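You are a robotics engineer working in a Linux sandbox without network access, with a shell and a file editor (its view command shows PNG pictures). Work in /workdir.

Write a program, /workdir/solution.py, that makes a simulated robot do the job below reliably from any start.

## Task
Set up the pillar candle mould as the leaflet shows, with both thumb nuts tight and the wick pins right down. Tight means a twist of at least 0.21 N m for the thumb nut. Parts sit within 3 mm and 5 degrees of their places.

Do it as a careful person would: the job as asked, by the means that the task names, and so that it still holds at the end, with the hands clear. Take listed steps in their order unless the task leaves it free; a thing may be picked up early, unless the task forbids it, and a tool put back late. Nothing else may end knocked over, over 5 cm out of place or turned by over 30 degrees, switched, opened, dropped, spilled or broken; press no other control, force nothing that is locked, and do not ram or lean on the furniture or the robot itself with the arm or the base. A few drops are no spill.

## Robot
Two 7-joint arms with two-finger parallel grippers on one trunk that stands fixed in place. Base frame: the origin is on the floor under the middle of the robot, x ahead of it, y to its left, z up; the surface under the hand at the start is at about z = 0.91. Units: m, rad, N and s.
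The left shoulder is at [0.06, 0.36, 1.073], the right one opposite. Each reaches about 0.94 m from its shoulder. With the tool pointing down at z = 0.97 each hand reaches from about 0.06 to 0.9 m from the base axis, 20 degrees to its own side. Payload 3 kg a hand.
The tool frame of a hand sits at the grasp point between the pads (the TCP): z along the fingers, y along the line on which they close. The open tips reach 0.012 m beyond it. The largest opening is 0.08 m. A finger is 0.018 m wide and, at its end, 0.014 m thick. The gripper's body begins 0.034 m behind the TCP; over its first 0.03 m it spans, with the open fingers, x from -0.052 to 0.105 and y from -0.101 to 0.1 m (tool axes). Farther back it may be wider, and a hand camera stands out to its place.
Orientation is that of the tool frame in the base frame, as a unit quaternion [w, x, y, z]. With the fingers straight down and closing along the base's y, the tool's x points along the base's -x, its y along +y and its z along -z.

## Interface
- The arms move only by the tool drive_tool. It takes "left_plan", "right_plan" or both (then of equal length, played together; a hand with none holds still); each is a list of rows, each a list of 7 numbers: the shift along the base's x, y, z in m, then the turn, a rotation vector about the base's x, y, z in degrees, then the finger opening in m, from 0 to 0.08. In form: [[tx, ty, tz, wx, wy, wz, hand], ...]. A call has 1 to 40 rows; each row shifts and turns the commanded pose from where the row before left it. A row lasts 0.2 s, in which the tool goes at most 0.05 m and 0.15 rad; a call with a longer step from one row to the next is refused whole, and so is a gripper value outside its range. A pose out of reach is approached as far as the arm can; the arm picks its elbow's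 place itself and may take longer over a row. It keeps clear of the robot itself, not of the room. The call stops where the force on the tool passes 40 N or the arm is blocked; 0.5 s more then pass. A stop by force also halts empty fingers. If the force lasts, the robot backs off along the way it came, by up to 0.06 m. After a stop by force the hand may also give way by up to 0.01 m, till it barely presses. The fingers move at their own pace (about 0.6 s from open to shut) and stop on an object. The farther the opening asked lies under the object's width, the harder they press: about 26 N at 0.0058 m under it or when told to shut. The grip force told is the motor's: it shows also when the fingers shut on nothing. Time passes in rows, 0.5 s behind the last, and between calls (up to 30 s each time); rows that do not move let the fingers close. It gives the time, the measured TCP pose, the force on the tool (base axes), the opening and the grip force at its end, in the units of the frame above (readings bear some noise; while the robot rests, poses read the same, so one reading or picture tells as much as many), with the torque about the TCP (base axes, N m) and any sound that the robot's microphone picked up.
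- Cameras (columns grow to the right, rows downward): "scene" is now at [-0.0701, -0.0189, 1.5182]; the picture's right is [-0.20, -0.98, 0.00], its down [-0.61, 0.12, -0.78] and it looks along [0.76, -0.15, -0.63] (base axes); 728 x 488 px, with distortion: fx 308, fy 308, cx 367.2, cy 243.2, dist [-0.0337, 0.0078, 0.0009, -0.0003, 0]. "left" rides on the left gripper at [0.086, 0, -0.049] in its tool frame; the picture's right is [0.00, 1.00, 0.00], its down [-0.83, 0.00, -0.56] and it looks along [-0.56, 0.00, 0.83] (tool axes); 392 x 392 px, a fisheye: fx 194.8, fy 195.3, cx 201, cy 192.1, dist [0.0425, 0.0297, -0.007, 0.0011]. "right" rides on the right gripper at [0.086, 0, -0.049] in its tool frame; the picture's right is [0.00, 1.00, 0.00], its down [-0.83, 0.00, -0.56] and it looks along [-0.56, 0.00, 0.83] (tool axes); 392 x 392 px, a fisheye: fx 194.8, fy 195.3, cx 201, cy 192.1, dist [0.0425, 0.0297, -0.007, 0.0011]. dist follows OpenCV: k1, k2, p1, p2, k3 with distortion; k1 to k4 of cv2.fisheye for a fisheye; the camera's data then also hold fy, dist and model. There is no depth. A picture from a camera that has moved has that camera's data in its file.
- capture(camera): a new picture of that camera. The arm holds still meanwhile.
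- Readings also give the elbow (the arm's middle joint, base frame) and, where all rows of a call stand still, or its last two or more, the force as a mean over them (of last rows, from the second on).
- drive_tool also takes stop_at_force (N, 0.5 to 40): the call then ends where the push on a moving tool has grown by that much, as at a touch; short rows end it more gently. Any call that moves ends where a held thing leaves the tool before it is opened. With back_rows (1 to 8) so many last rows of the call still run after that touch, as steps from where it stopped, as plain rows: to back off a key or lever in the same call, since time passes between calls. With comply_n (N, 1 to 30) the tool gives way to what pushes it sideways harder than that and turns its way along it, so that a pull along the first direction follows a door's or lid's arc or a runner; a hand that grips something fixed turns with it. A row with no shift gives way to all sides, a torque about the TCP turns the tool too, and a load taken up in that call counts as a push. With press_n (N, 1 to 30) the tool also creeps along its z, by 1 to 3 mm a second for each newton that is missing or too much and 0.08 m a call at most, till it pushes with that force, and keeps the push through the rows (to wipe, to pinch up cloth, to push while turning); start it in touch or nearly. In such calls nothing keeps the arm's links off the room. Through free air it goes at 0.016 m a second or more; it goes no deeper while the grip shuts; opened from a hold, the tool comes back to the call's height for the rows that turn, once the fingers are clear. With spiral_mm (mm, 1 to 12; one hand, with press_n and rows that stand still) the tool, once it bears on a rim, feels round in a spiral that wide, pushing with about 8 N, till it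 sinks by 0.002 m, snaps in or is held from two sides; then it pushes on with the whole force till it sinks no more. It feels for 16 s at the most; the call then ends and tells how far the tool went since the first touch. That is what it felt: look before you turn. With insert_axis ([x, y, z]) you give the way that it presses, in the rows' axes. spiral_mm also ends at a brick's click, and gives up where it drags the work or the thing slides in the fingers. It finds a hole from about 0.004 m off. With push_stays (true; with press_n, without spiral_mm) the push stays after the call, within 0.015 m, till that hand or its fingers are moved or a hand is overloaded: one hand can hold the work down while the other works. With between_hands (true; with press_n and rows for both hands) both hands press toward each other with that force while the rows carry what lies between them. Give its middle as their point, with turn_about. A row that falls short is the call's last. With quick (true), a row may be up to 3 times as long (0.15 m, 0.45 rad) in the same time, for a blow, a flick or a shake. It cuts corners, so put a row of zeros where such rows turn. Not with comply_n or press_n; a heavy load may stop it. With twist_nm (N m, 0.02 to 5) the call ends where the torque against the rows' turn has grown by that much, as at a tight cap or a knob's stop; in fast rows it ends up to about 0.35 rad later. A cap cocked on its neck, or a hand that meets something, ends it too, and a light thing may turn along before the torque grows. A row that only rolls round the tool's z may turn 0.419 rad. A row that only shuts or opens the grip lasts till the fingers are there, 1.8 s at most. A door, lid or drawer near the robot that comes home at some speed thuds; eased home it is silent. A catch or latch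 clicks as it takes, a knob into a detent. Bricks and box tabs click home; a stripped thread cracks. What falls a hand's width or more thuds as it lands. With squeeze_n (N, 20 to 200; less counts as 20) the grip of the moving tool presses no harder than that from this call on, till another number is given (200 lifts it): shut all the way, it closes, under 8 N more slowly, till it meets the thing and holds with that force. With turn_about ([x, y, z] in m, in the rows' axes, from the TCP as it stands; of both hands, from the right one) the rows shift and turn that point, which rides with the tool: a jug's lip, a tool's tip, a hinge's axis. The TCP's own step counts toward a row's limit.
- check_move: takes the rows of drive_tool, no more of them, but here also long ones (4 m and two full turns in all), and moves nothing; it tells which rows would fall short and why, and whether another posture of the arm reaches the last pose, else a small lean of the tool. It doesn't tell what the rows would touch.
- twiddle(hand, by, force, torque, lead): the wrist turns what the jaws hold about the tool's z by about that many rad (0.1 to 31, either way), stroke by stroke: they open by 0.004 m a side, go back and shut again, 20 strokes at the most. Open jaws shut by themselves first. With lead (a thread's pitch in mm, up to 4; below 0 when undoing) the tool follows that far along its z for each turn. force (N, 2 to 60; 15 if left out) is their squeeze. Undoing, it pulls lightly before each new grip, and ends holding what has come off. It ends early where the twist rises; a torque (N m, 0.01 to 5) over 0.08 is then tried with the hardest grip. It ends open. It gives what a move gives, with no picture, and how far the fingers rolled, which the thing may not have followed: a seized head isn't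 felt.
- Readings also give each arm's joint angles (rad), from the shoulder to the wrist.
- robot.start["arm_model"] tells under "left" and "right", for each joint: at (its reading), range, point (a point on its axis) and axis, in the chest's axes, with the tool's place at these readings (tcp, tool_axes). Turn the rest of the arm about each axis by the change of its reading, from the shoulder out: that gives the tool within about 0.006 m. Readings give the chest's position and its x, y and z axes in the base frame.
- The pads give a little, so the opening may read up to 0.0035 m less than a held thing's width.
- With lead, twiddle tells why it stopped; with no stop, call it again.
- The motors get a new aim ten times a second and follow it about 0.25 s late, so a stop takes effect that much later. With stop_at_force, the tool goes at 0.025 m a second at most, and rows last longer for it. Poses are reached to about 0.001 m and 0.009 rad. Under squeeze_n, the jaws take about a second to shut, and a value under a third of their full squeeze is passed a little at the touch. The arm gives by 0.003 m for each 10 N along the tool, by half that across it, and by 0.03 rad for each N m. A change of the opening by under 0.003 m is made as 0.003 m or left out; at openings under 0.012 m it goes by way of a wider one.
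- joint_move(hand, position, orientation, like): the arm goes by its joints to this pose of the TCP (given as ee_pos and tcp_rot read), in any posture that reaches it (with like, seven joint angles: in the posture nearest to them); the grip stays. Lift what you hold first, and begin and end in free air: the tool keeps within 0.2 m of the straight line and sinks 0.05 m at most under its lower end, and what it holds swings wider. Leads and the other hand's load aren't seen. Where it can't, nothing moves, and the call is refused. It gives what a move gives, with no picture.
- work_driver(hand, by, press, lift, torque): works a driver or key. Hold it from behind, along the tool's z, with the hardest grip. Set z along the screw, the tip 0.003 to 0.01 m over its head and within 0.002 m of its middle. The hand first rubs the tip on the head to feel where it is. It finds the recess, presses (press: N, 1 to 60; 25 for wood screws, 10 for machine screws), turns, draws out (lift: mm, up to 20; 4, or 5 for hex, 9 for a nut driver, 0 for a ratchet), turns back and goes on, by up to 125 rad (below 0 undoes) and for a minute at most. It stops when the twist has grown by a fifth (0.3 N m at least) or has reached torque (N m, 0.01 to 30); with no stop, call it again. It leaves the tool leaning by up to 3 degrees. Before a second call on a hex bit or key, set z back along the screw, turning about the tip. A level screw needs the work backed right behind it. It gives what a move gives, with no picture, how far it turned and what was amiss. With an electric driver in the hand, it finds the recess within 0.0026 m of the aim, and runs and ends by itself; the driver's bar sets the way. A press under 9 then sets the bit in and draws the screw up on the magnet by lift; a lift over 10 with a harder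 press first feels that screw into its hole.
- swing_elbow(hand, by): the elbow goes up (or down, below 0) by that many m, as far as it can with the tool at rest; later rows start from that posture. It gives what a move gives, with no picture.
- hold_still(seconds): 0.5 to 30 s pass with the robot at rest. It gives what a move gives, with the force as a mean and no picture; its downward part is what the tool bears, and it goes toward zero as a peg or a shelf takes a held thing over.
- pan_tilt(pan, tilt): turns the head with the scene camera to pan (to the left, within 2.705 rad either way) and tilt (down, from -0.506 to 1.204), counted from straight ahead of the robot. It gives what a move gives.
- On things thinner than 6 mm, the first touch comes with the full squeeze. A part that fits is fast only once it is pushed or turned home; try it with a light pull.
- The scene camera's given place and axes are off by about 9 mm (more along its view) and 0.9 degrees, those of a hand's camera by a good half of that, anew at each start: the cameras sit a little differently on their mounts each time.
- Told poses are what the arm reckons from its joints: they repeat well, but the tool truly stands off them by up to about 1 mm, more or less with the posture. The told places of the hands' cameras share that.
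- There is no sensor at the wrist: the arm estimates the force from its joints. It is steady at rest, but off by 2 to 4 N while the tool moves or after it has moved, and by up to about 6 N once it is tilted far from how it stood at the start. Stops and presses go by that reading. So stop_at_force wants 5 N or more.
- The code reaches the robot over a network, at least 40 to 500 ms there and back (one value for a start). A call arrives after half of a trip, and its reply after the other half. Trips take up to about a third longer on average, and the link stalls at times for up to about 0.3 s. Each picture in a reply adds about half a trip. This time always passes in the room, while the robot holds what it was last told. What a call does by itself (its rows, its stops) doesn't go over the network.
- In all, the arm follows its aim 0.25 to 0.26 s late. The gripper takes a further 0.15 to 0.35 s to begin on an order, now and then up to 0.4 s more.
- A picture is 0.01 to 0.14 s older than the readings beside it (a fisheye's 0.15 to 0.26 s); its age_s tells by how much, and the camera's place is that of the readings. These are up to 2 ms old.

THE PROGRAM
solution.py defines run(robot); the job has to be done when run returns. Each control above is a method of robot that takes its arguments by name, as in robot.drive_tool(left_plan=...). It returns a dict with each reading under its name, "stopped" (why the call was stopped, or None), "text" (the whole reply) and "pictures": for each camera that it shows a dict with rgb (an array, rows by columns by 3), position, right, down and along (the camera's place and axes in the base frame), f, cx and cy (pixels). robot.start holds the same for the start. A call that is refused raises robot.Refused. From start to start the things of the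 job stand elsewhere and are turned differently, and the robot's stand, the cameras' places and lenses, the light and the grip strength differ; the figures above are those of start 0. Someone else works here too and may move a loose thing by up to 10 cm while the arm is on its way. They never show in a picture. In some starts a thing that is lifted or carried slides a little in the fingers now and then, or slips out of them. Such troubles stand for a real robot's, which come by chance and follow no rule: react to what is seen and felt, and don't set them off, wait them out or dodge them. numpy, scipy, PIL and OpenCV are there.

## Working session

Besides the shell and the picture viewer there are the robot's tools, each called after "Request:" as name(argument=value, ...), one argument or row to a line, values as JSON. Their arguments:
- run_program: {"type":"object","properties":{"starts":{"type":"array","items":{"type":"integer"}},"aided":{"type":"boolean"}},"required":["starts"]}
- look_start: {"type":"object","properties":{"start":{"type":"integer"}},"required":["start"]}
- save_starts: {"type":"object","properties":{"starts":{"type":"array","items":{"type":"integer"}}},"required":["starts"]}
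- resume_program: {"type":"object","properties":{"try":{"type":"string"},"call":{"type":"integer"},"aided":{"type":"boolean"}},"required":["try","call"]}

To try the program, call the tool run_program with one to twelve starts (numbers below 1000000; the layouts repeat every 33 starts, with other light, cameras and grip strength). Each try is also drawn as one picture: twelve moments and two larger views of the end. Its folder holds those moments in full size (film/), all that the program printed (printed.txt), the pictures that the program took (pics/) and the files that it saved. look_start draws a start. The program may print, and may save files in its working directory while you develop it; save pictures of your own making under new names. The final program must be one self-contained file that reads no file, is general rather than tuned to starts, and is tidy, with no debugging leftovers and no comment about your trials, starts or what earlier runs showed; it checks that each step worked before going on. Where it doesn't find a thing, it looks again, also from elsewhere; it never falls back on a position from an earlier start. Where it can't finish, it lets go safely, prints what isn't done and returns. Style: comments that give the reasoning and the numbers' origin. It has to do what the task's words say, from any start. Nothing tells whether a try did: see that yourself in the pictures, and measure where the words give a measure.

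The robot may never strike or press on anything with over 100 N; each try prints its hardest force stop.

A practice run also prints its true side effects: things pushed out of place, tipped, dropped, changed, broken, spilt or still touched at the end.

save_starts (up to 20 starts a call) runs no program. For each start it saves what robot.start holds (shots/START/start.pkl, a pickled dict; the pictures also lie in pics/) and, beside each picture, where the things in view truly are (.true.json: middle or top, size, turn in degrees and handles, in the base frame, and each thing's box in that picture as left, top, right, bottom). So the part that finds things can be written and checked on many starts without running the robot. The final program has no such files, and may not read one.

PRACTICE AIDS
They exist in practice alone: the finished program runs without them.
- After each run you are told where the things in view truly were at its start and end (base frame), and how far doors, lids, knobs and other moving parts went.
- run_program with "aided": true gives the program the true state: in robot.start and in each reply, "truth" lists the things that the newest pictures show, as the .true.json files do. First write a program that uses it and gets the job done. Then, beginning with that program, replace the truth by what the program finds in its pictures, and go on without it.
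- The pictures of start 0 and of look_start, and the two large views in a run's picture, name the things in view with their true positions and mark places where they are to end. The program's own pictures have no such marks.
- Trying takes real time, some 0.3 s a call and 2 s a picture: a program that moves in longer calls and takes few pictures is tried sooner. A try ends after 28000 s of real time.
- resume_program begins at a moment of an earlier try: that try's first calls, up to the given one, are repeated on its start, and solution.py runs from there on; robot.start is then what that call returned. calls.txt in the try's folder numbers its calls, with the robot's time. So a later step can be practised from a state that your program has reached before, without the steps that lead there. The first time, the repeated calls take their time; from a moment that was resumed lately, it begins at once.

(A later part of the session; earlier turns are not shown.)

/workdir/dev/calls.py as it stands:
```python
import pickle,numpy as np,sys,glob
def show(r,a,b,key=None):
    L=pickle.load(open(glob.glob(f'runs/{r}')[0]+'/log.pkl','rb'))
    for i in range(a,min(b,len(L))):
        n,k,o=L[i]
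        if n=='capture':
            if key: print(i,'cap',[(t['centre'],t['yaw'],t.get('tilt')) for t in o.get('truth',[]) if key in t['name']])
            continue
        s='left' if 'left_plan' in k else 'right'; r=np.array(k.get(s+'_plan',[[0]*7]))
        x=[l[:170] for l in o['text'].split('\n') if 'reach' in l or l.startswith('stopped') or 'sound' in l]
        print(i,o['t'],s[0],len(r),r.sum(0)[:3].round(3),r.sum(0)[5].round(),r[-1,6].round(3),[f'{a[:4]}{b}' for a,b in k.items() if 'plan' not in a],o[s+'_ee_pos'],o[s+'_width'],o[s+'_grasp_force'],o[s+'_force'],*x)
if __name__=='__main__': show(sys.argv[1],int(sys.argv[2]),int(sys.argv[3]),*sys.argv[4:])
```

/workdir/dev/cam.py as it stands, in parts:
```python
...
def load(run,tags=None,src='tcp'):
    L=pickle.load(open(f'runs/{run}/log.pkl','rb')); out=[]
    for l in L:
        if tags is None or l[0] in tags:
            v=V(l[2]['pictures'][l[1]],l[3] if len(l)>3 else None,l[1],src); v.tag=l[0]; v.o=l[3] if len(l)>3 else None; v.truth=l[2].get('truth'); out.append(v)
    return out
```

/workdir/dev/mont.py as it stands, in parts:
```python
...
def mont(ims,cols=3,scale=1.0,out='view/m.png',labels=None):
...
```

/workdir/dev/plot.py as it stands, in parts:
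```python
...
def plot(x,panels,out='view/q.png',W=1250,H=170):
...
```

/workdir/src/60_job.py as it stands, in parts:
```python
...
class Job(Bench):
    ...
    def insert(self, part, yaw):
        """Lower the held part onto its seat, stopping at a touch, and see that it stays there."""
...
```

View /workdir/runs/023_start19/film.png

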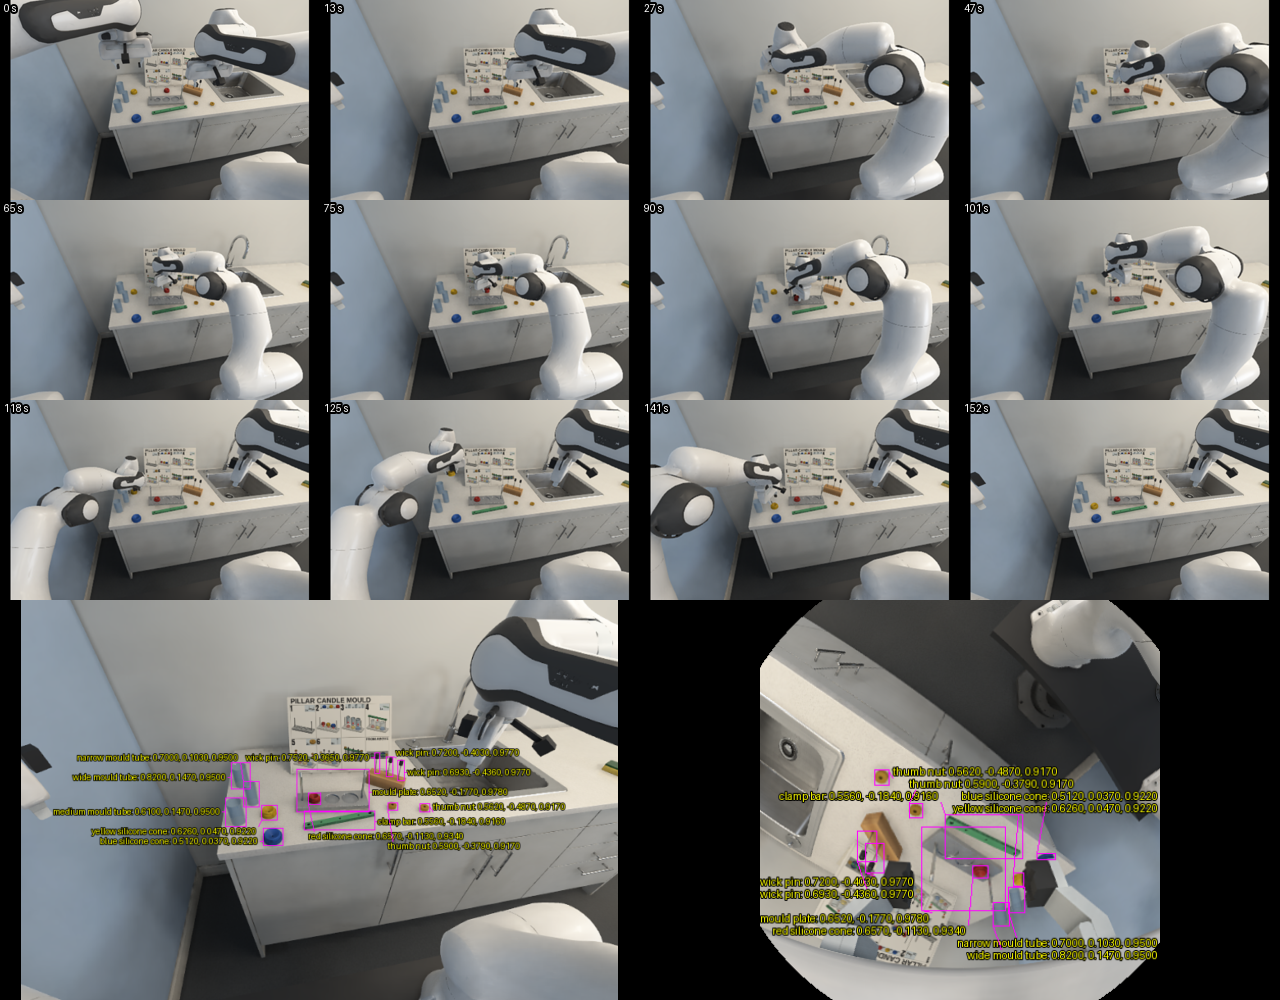

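```bash
cd /workdir && python3 - <<'E'
import sys,numpy as np; sys.path.insert(0,'dev'); from plot import plot
P=[]
for s,n in ((18,3),(13,3),(14,3)):
    C=[]
    for l in [l for l in open(f'runs/023_start{s}/notes.txt') if 'TIGHT' in l or 'not tight' in l][:n]:
        C+=[[float(x) for x in w.split('/')] for w in l.split() if w.count('/')==2]+[[-30,-30,0]]
    C=np.array((C+[[0,0,0]]*220)[:220]); P.append((f'{s}: Tz green, lag blue, width red',np.c_[C[:,1],C[:,0],C[:,2]*2-40],-30,70))
plot(np.arange(220),P,H=250)
E
```

```text
(no output)
```

View /workdir/view/q.png

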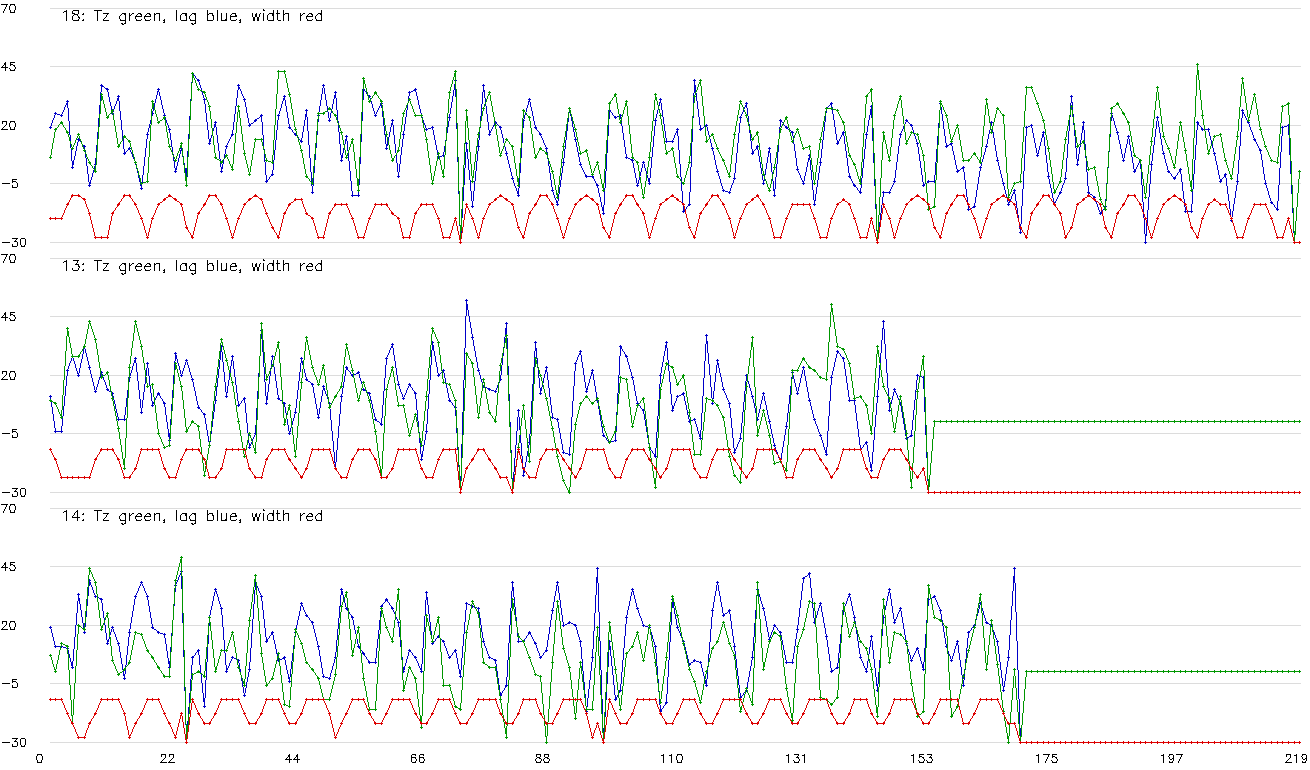

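```bash
cd /workdir && python3 - <<'E'
import sys,pickle,numpy as np; sys.path.insert(0,'dev')
for s in (18,13,14,22,16):
    L=pickle.load(open(f'runs/023_start{s}/log.pkl','rb')); N={}
    for l in open(f'runs/023_start{s}/notes.txt'):
        w=l.split()
        if len(w)>3 and w[2] in('stroke','TIGHT','not'): N[int(w[1][1:])]=w[2][0]+w[3][:3].replace('tig','')
    last=None; out=[]
    for i,(n,k,o) in enumerate(L):
        if i in N: out.append(N[i]+(f'@{i}' if s==18 else ''))
        if n=='capture':
            p=sorted([t for t in o['truth'] if 'nut' in t['name'] and t['centre'][2]>1.03],key=lambda t:t['centre'][1]); pl=[t['yaw'] for t in o['truth'] if 'plate' in t['name']]
            if len(p)==2 and pl:
                c=np.array([t['yaw']-pl[0] for t in p])
                if last is not None and abs((c-last+180)%360-180).max()>1.5: out.append(str(((last-c+20)%360-20).astype(int).tolist()).replace(' ',''))
                if last is None or abs((c-last+180)%360-180).max()>1.5: last=c
    print(s,' '.join(out[-22 if s in(18,16) else -34:]))
E
cat > dev/wall.py <<'E'
import pickle,numpy as np,cv2,sys
sys.path.insert(0,'dev'); from mont import mont
ims=[]
for n in (0,19,7,26):
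    S=pickle.load(open(f'shots/{n}/start.pkl','rb')); p=S['pictures']['scene']
    A=np.array([p['right'],p['down'],p['along']]); xs,ys=np.meshgrid(np.arange(1.4,0,-0.005),np.arange(1.0,-0.2,-0.005),indexing='ij')
    q=(np.dstack([xs,ys,0*xs])-p['position'])@A.T; u=q[...,:2]/q[...,2:]; r2=(u**2).sum(2,keepdims=True); u=u*(1+p['dist'][0]*r2+p['dist'][1]*r2*r2)
    im=cv2.remap(p['rgb'],(u*[p['f'],p['fy']]+[p['cx'],p['cy']]).astype(np.float32),None,1)
    for y in (0.8,0.7,0.6,0.5,0.4): c=int((1-y)/0.005); im[::4,c]=(255,0,0); cv2.putText(im,str(y)[1:],(c-8,270),0,0.35,(255,255,0))
    ims.append(im)
mont(ims,4,1.3)
E
python3 dev/wall.py
```

```text
18 s296@453 [296,0] s296@461 [296,0] s296@469 [291,0] s296@477 [298,0] s296@485 [296,0] s296@499 [0,296] s228@507 [0,161] s296@517 [288,0] s234@525 [83,0] n@605 [17,0] n@684 n@763
13 [296,0] s296 [296,0] s296 [296,0] s296 [296,0] s296 [0,295] s280 [0,164] s296 [287,-1] s195 [87,1] n [14,0] T1 n T0 n n T1 n n T0 n T1 n n T0 T1 n T0
14 s296 [294,0] s296 [294,0] s296 [297,0] s296 [297,0] s296 [296,0] s296 [296,0] s296 [0,297] s188 [-1,151] s296 [283,-1] s157 [94,1] T1 [9,0] n n T0 T1 n T0 [-1,2] n T1 [1,-2] n [-13,144]
22 s296 [0,300] s296 [0,299] s296 [0,300] s296 [0,300] s296 [295,0] s129 [118,0] s296 [0,299] s105 [0,64] n [0,33] n [0,7] T1 [1,12] T0 T1 n T0 n n T1 n T0 n T1 T0
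16 [296,-1] s296 [296,0] s296 [297,0] s296 [296,0] s296 [295,0] s296 [296,0] s296 [0,142] s145 [0,2] s296 [112,-1] s163 [4,1] T1 [6,0] T0
```

View /workdir/view/m.png

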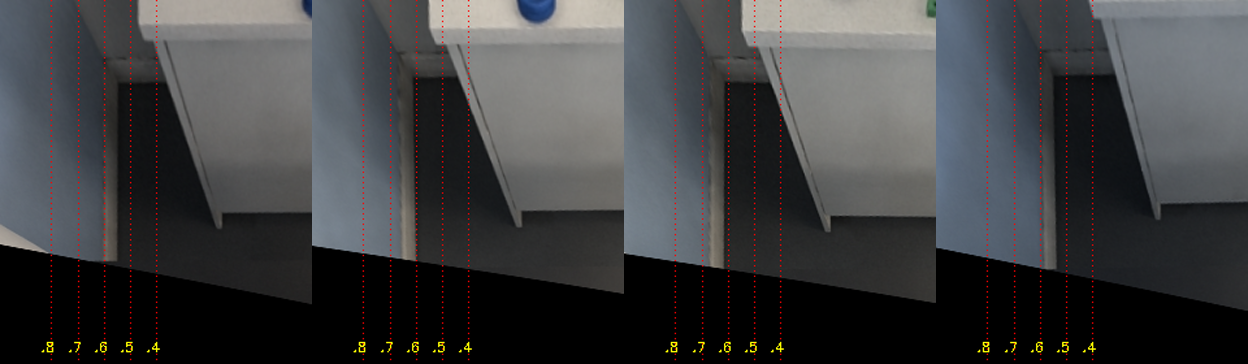

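```bash
cd /workdir && sed -n '527,533p' runs/023_start18/calls.txt | cut -c1-120; cat > dev/ex12.py <<'E'
import numpy as np
from scipy.spatial.transform import Rotation as Rot
def run(robot):
    st={'o':robot.start}
    def yaw(o): return np.degrees(o['right_joint angles'][6])
    def d(rows,**k):
        y0=yaw(st['o']); o=robot.drive_tool(right_plan=[[0,0,0,0,0,a,w] for a,w in rows],**k); st['o']=o
        return o,yaw(o)-y0
    def truth():
        c=robot.capture(camera='right'); return [(t['yaw']) for t in c['truth'] if 'nut' in t['name']],[(t['centre'][:2],t['yaw']) for t in c['truth'] if 'plate' in t['name']]
    def back():
        a=yaw(st['o'])-home; n=int(abs(a)/20)+1; d([(a/n,0.04)]*n)
    home=yaw(robot.start)
    def test(step,n,tw,sq=None):
        if sq: d([(0,0)]*3,squeeze_n=sq)
        o,a=d([(-step,0 if sq else 0.04)]*n,twist_nm=tw); r=f"{tw}:{'S' if o['stopped'] else '-'}{a:.0f}/{o['right_wrist_torque'][2]:.2f}"
        if sq: d([(0,0.04)]*3)
        return r
    print('start',truth())
    for step,n in ((2,20),(8,15),(22,10)):
        out=[]
        for tw in (0.08,0.12,0.16,0.2): out.append(test(step,n,tw)); back()
        print('open',step,*out)
    for sq in (20,200):
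        for step,n in ((2,20),(6,8)):
            out=[]
            for tw in (0.2,0.25,0.3,0.35,0.4,0.5): out.append(test(step,n,tw,sq)); back()
            print('sq',sq,step,*out,truth())
    print(st['o']['text'][-200:])
    for step,n,tw in ((22,9,0.12),(22,9,0.16),(22,9,0.2),(8,25,0.16),(8,25,0.2)):
        d([(-20,0.04)]*7); d([(0,0)]*3,squeeze_n=200); d([(20,0)]*7); d([(0,0.04)]*3); t0=truth()
        r=test(step,n,tw,20); t1=truth(); back(); r2=test(2,30,0.3,200); t2=truth(); back(); r3=test(2,30,2,200); back()
        print('rundown',step,t0[0],r,t1[0],r2,t2[0],r3,truth())
    for tq in (0.25,0.3,0.4):
        o=robot.twiddle(hand='right',by=1.0,force=30,torque=tq,lead=1.25); print('twiddle',tq,o['stopped'],o.get('fingers rolled'),o.get('strokes'),truth())
E
cp dev/ex12.py solution.py
```

```text
527 933.4 s drive_tool
528 934.8 s drive_tool
529 935.2 s capture
530 936.3 s drive_tool
531 937.6 s drive_tool
532 939.4 s drive_tool
533 940.6 s drive_tool
```

Request:
resume_program(
  try="023_start18",
  call=530,
  aided=true,
)

```text
start 18: the program ran to its end; ended at 1420 s after 231 calls; force stops 0; side effects: none; picture: runs/024_start18/film.png
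truly, at the start (base frame, m): mould plate middle [0.728, -0.175, 0.978], turned -90.0 degrees; red silicone cone middle [0.83, -0.085, 0.922], turned 82.0 degrees; narrow mould tube middle [0.853, 0.058, 0.95], turned -13.0 degrees; yellow silicone cone middle [0.819, -0.243, 0.922], turned 105.0 degrees; medium mould tube middle [0.63, 0.142, 0.95], turned 39.0 degrees; blue silicone cone middle [0.66, 0.045, 0.922], turned -34.0 degrees; wide mould tube middle [0.724, 0.139, 0.95], turned -19.0 degrees; clamp bar middle [0.633, -0.144, 0.916], turned 95.0 degrees; wick pin middle [0.818, -0.366, 0.977], turned -32.0 degrees; wick pin middle [0.791, -0.408, 0.977], turned -32.0 degrees; wick pin middle [0.769, -0.444, 0.977], turned -32.0 degrees; thumb nut middle [0.58, -0.233, 0.917], turned -96.0 degrees; thumb nut middle [0.626, -0.4, 0.917], turned 73.0 degrees
truly, at the end (base frame, m): mould plate middle [0.728, -0.176, 0.978], turned -92.0 degrees; red silicone cone middle [0.73, -0.112, 0.934], turned -167.0 degrees; narrow mould tube middle [0.73, -0.112, 0.976], turned -25.0 degrees; yellow silicone cone middle [0.728, -0.177, 0.934], turned 10.0 degrees; medium mould tube middle [0.728, -0.177, 0.976], turned -40.0 degrees; blue silicone cone middle [0.725, -0.24, 0.934], turned -58.0 degrees; wide mould tube middle [0.725, -0.24, 0.976], turned 179.0 degrees; clamp bar middle [0.728, -0.176, 1.022], turned 88.0 degrees; wick pin middle [0.818, -0.366, 0.977], turned -32.0 degrees; wick pin middle [0.791, -0.408, 0.977], turned -32.0 degrees; wick pin middle [0.769, -0.444, 0.977], turned -32.0 degrees; thumb nut middle [0.724, -0.282, 1.035], turned -103.0 degrees; thumb nut middle [0.731, -0.07, 1.035], turned 32.0 degrees; pin holder middle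 [0.792, -0.407, 0.932], turned -122.0 degrees; leaflet middle [1.012, -0.249, 1.043], turned -94.0 degrees
truly, parts that move: sink unit cupboard door turns from 0 (shut) to 94 (open) degrees: 0 at the start, 0 to 0 on the way, 0 at the end
start ([-89.0, 31.0], [([0.728, -0.175], -93.0)])
open 2 0.08:S10/0.04 0.12:-38/-0.09 0.16:-39/0.00 0.2:-39/0.01
open 8 0.08:S19/0.01 0.12:-116/0.10 0.16:-116/-0.15 0.2:-116/-0.07
open 22 0.08:S42/-0.07 0.12:-213/0.01 0.16:-213/-0.05 0.2:-213/-0.01
sq 20 2 0.2:S1/0.05 0.25:S3/-0.05 0.3:S7/0.04 0.35:S35/0.06 0.4:S7/0.11 0.5:-38/0.20 ([-93.0, 31.0], [([0.728, -0.175], -93.0)])
sq 20 6 0.2:S7/0.03 0.25:S8/0.10 0.3:S14/-0.13 0.35:-46/0.20 0.4:-46/0.20 0.5:-46/0.23 ([-95.0, 31.0], [([0.728, -0.175], -93.0)])
sq 200 2 0.2:S7/-0.19 0.25:S8/-0.19 0.3:S8/-0.23 0.35:S8/-0.17 0.4:S10/-0.10 0.5:-39/0.12 ([-105.0, 31.0], [([0.728, -0.176], -93.0)])
sq 200 6 0.2:S0/-0.08 0.25:S6/-0.29 0.3:S19/0.02 0.35:S20/0.10 0.4:S19/-0.07 0.5:-46/0.11 ([-105.0, 31.0], [([0.727, -0.176], -92.0)])
ints allow a turn about the tool's z of: [5.411, -0.524]
chest position: [-0.0001, 0.0001, 1.073]
chest axes: [[1.0, 0.0, 0.0], [0.0, 1.0, -0.0001], [0.0, 0.0001, 1.0]]
head pan, tilt: [-0.106, 0.646]
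rundown 22 [32.0, 32.0] 0.12:S41/0.11 [-11.0, 32.0] 0.3:S53/-0.19 [-54.0, 32.0] 2:-57/0.13 ([-97.0, 32.0], [([0.728, -0.176], -92.0)])
rundown 22 [31.0, 32.0] 0.16:S50/0.06 [-20.0, 32.0] 0.3:S12/-0.11 [-34.0, 32.0] 2:-57/0.20 ([-86.0, 32.0], [([0.728, -0.176], -92.0)])
rundown 22 [55.0, 32.0] 0.2:S60/0.03 [0.0, 32.0] 0.3:-57/0.16 [-58.0, 32.0] 2:-57/0.14 ([-105.0, 32.0], [([0.728, -0.176], -92.0)])
rundown 8 [32.0, 32.0] 0.16:S11/-0.18 [21.0, 32.0] 0.3:S14/0.01 [7.0, 32.0] 2:-57/0.23 ([-53.0, 32.0], [([0.728, -0.176], -92.0)])
rundown 8 [87.0, 32.0] 0.2:S35/0.13 [55.0, 32.0] 0.3:S40/0.03 [19.0, 32.0] 2:-58/-0.03 ([-32.0, 32.0], [([0.728, -0.176], -92.0)])
twiddle 0.25 the twist at the wrist rose to the torque asked for 0.628 2 ([-70.0, 32.0], [([0.728, -0.176], -92.0)])
twiddle 0.3 the twist at the wrist rose to the torque asked for 0.017 2 ([-86.0, 32.0], [([0.728, -0.176], -92.0)])
twiddle 0.4 the twist at the wrist rose to the torque asked for 0.035 2 ([-103.0, 32.0], [([0.728, -0.176], -92.0)])
```

```bash
cd /workdir && cat > dev/slides.py <<'E'
import sys,pickle,glob,numpy as np
from scipy.spatial.transform import Rotation as Rot
rise=[]
for r in sorted(sum((glob.glob(a) for a in sys.argv[1:]),[])):
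    L=pickle.load(open(r+'/log.pkl','rb')); out=[]; ref=None
    for l in open(r+'/notes.txt'):
        w=l.split()
        if len(w)<4 or not w[1].startswith('#'): continue
        i=int(w[1][1:])
        if w[2]=='grip': name=' '.join(w[3:5]); side='left' if ' left ' in l else 'right'
        if w[2] in('hold','held'):
            j=max(k for k in range(i) if L[k][0]!='capture'); o=L[j][2]; q=o[side+'_tcp_rot']; R=Rot.from_quat([*q[1:],q[0]]).as_matrix(); p=np.array(o[side+'_ee_pos'])
            kind=[k for k in('cone','tube','bar','nut','pin') if k in name][0]
            T=[t for t in L[i][2]['truth'] if kind in t['name'] and 'holder' not in t['name']]
            if not T: continue
            t=min(T,key=lambda t:np.linalg.norm(t['centre']-p)); h=(t['centre']-p)@R*1000
            if w[2]=='hold': ref=h
            elif np.linalg.norm(h-ref)>2.6 or t['tilt']>1.5: out.append(f"#{i} {name[:9]} {(h-ref).round(1).tolist()} t{t['tilt']}".replace(', ',','))
        if w[2]=='stroke' and w[3]=='296': rise.append(round((L[i][2]['right_width']-L[i-2][2]['right_width'])*1e4))
    print(r[5:],' | '.join(out[:4]))
print(np.unique(rise,return_counts=True))
E
python3 dev/slides.py 'runs/023_*' 'runs/022_*' | grep '#\|array'; grep -h 'sight pin' runs/023_start{13,16,22}/notes.txt | awk '{printf "%.2f/%s ", $(NF-1),$NF}' | cut -c1-420; echo; python3 dev/calls.py 023_start22 141 150 narrow | grep cap | head -2;  python3 dev/calls.py 023_start23 292 300 bar | grep cap | head -1
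```

```text
022_start9 #258 bar right [0.6,0.6,0.3] t4 | #269 bar right [0.6,0.3,0.0] t4 | #298 bar right [0.0,0.8,0.5] t3 | #476 nut right [1.0,-0.0,0.7] t2
023_start22 #403 nut right [-0.3,-0.3,-0.5] t5
023_start23 #42 narrow co [2.7,-0.7,0.6] t0
(array([-288,   -7,   -6,   -5,   -4,   -3,   -2,   -1,    0,    2,    3,
          7]), array([ 1,  2,  1,  3,  1, 14, 14,  2, 95,  1,  1,  1]))
0.67/92 0.52/105 0.35/63 0.46/92 0.46/92 0.45/91 0.46/91 0.46/92 0.51/92 0.45/105 0.50/92 0.45/105 0.61/92 0.46/107 0.68/93 0.56/105 0.88/65 0.49/94 0.52/92 0.44/107 0.57/92 0.46/107 0.57/92 0.46/107 0.54/92 0.49/109 0.51/92 0.50/107 0.54/90 0.50/107 0.67/90 0.44/104 0.53/90 0.42/104 0.57/90 0.44/104 0.63/90 0.48/104 0.64/89 0.41/104 0.66/89 0.50/103 0.32/63 0.69/89 0.59/104 0.37/63 0.30/92 0.38/90 0.43/90 0.43/90 0.

143 cap [([0.84, 0.111, 0.95], 113.0, 0)]
146 cap [([0.84, 0.111, 0.95], 113.0, 0)]
295 cap [([0.541, -0.511, 0.916], 90.0, 0)]
```

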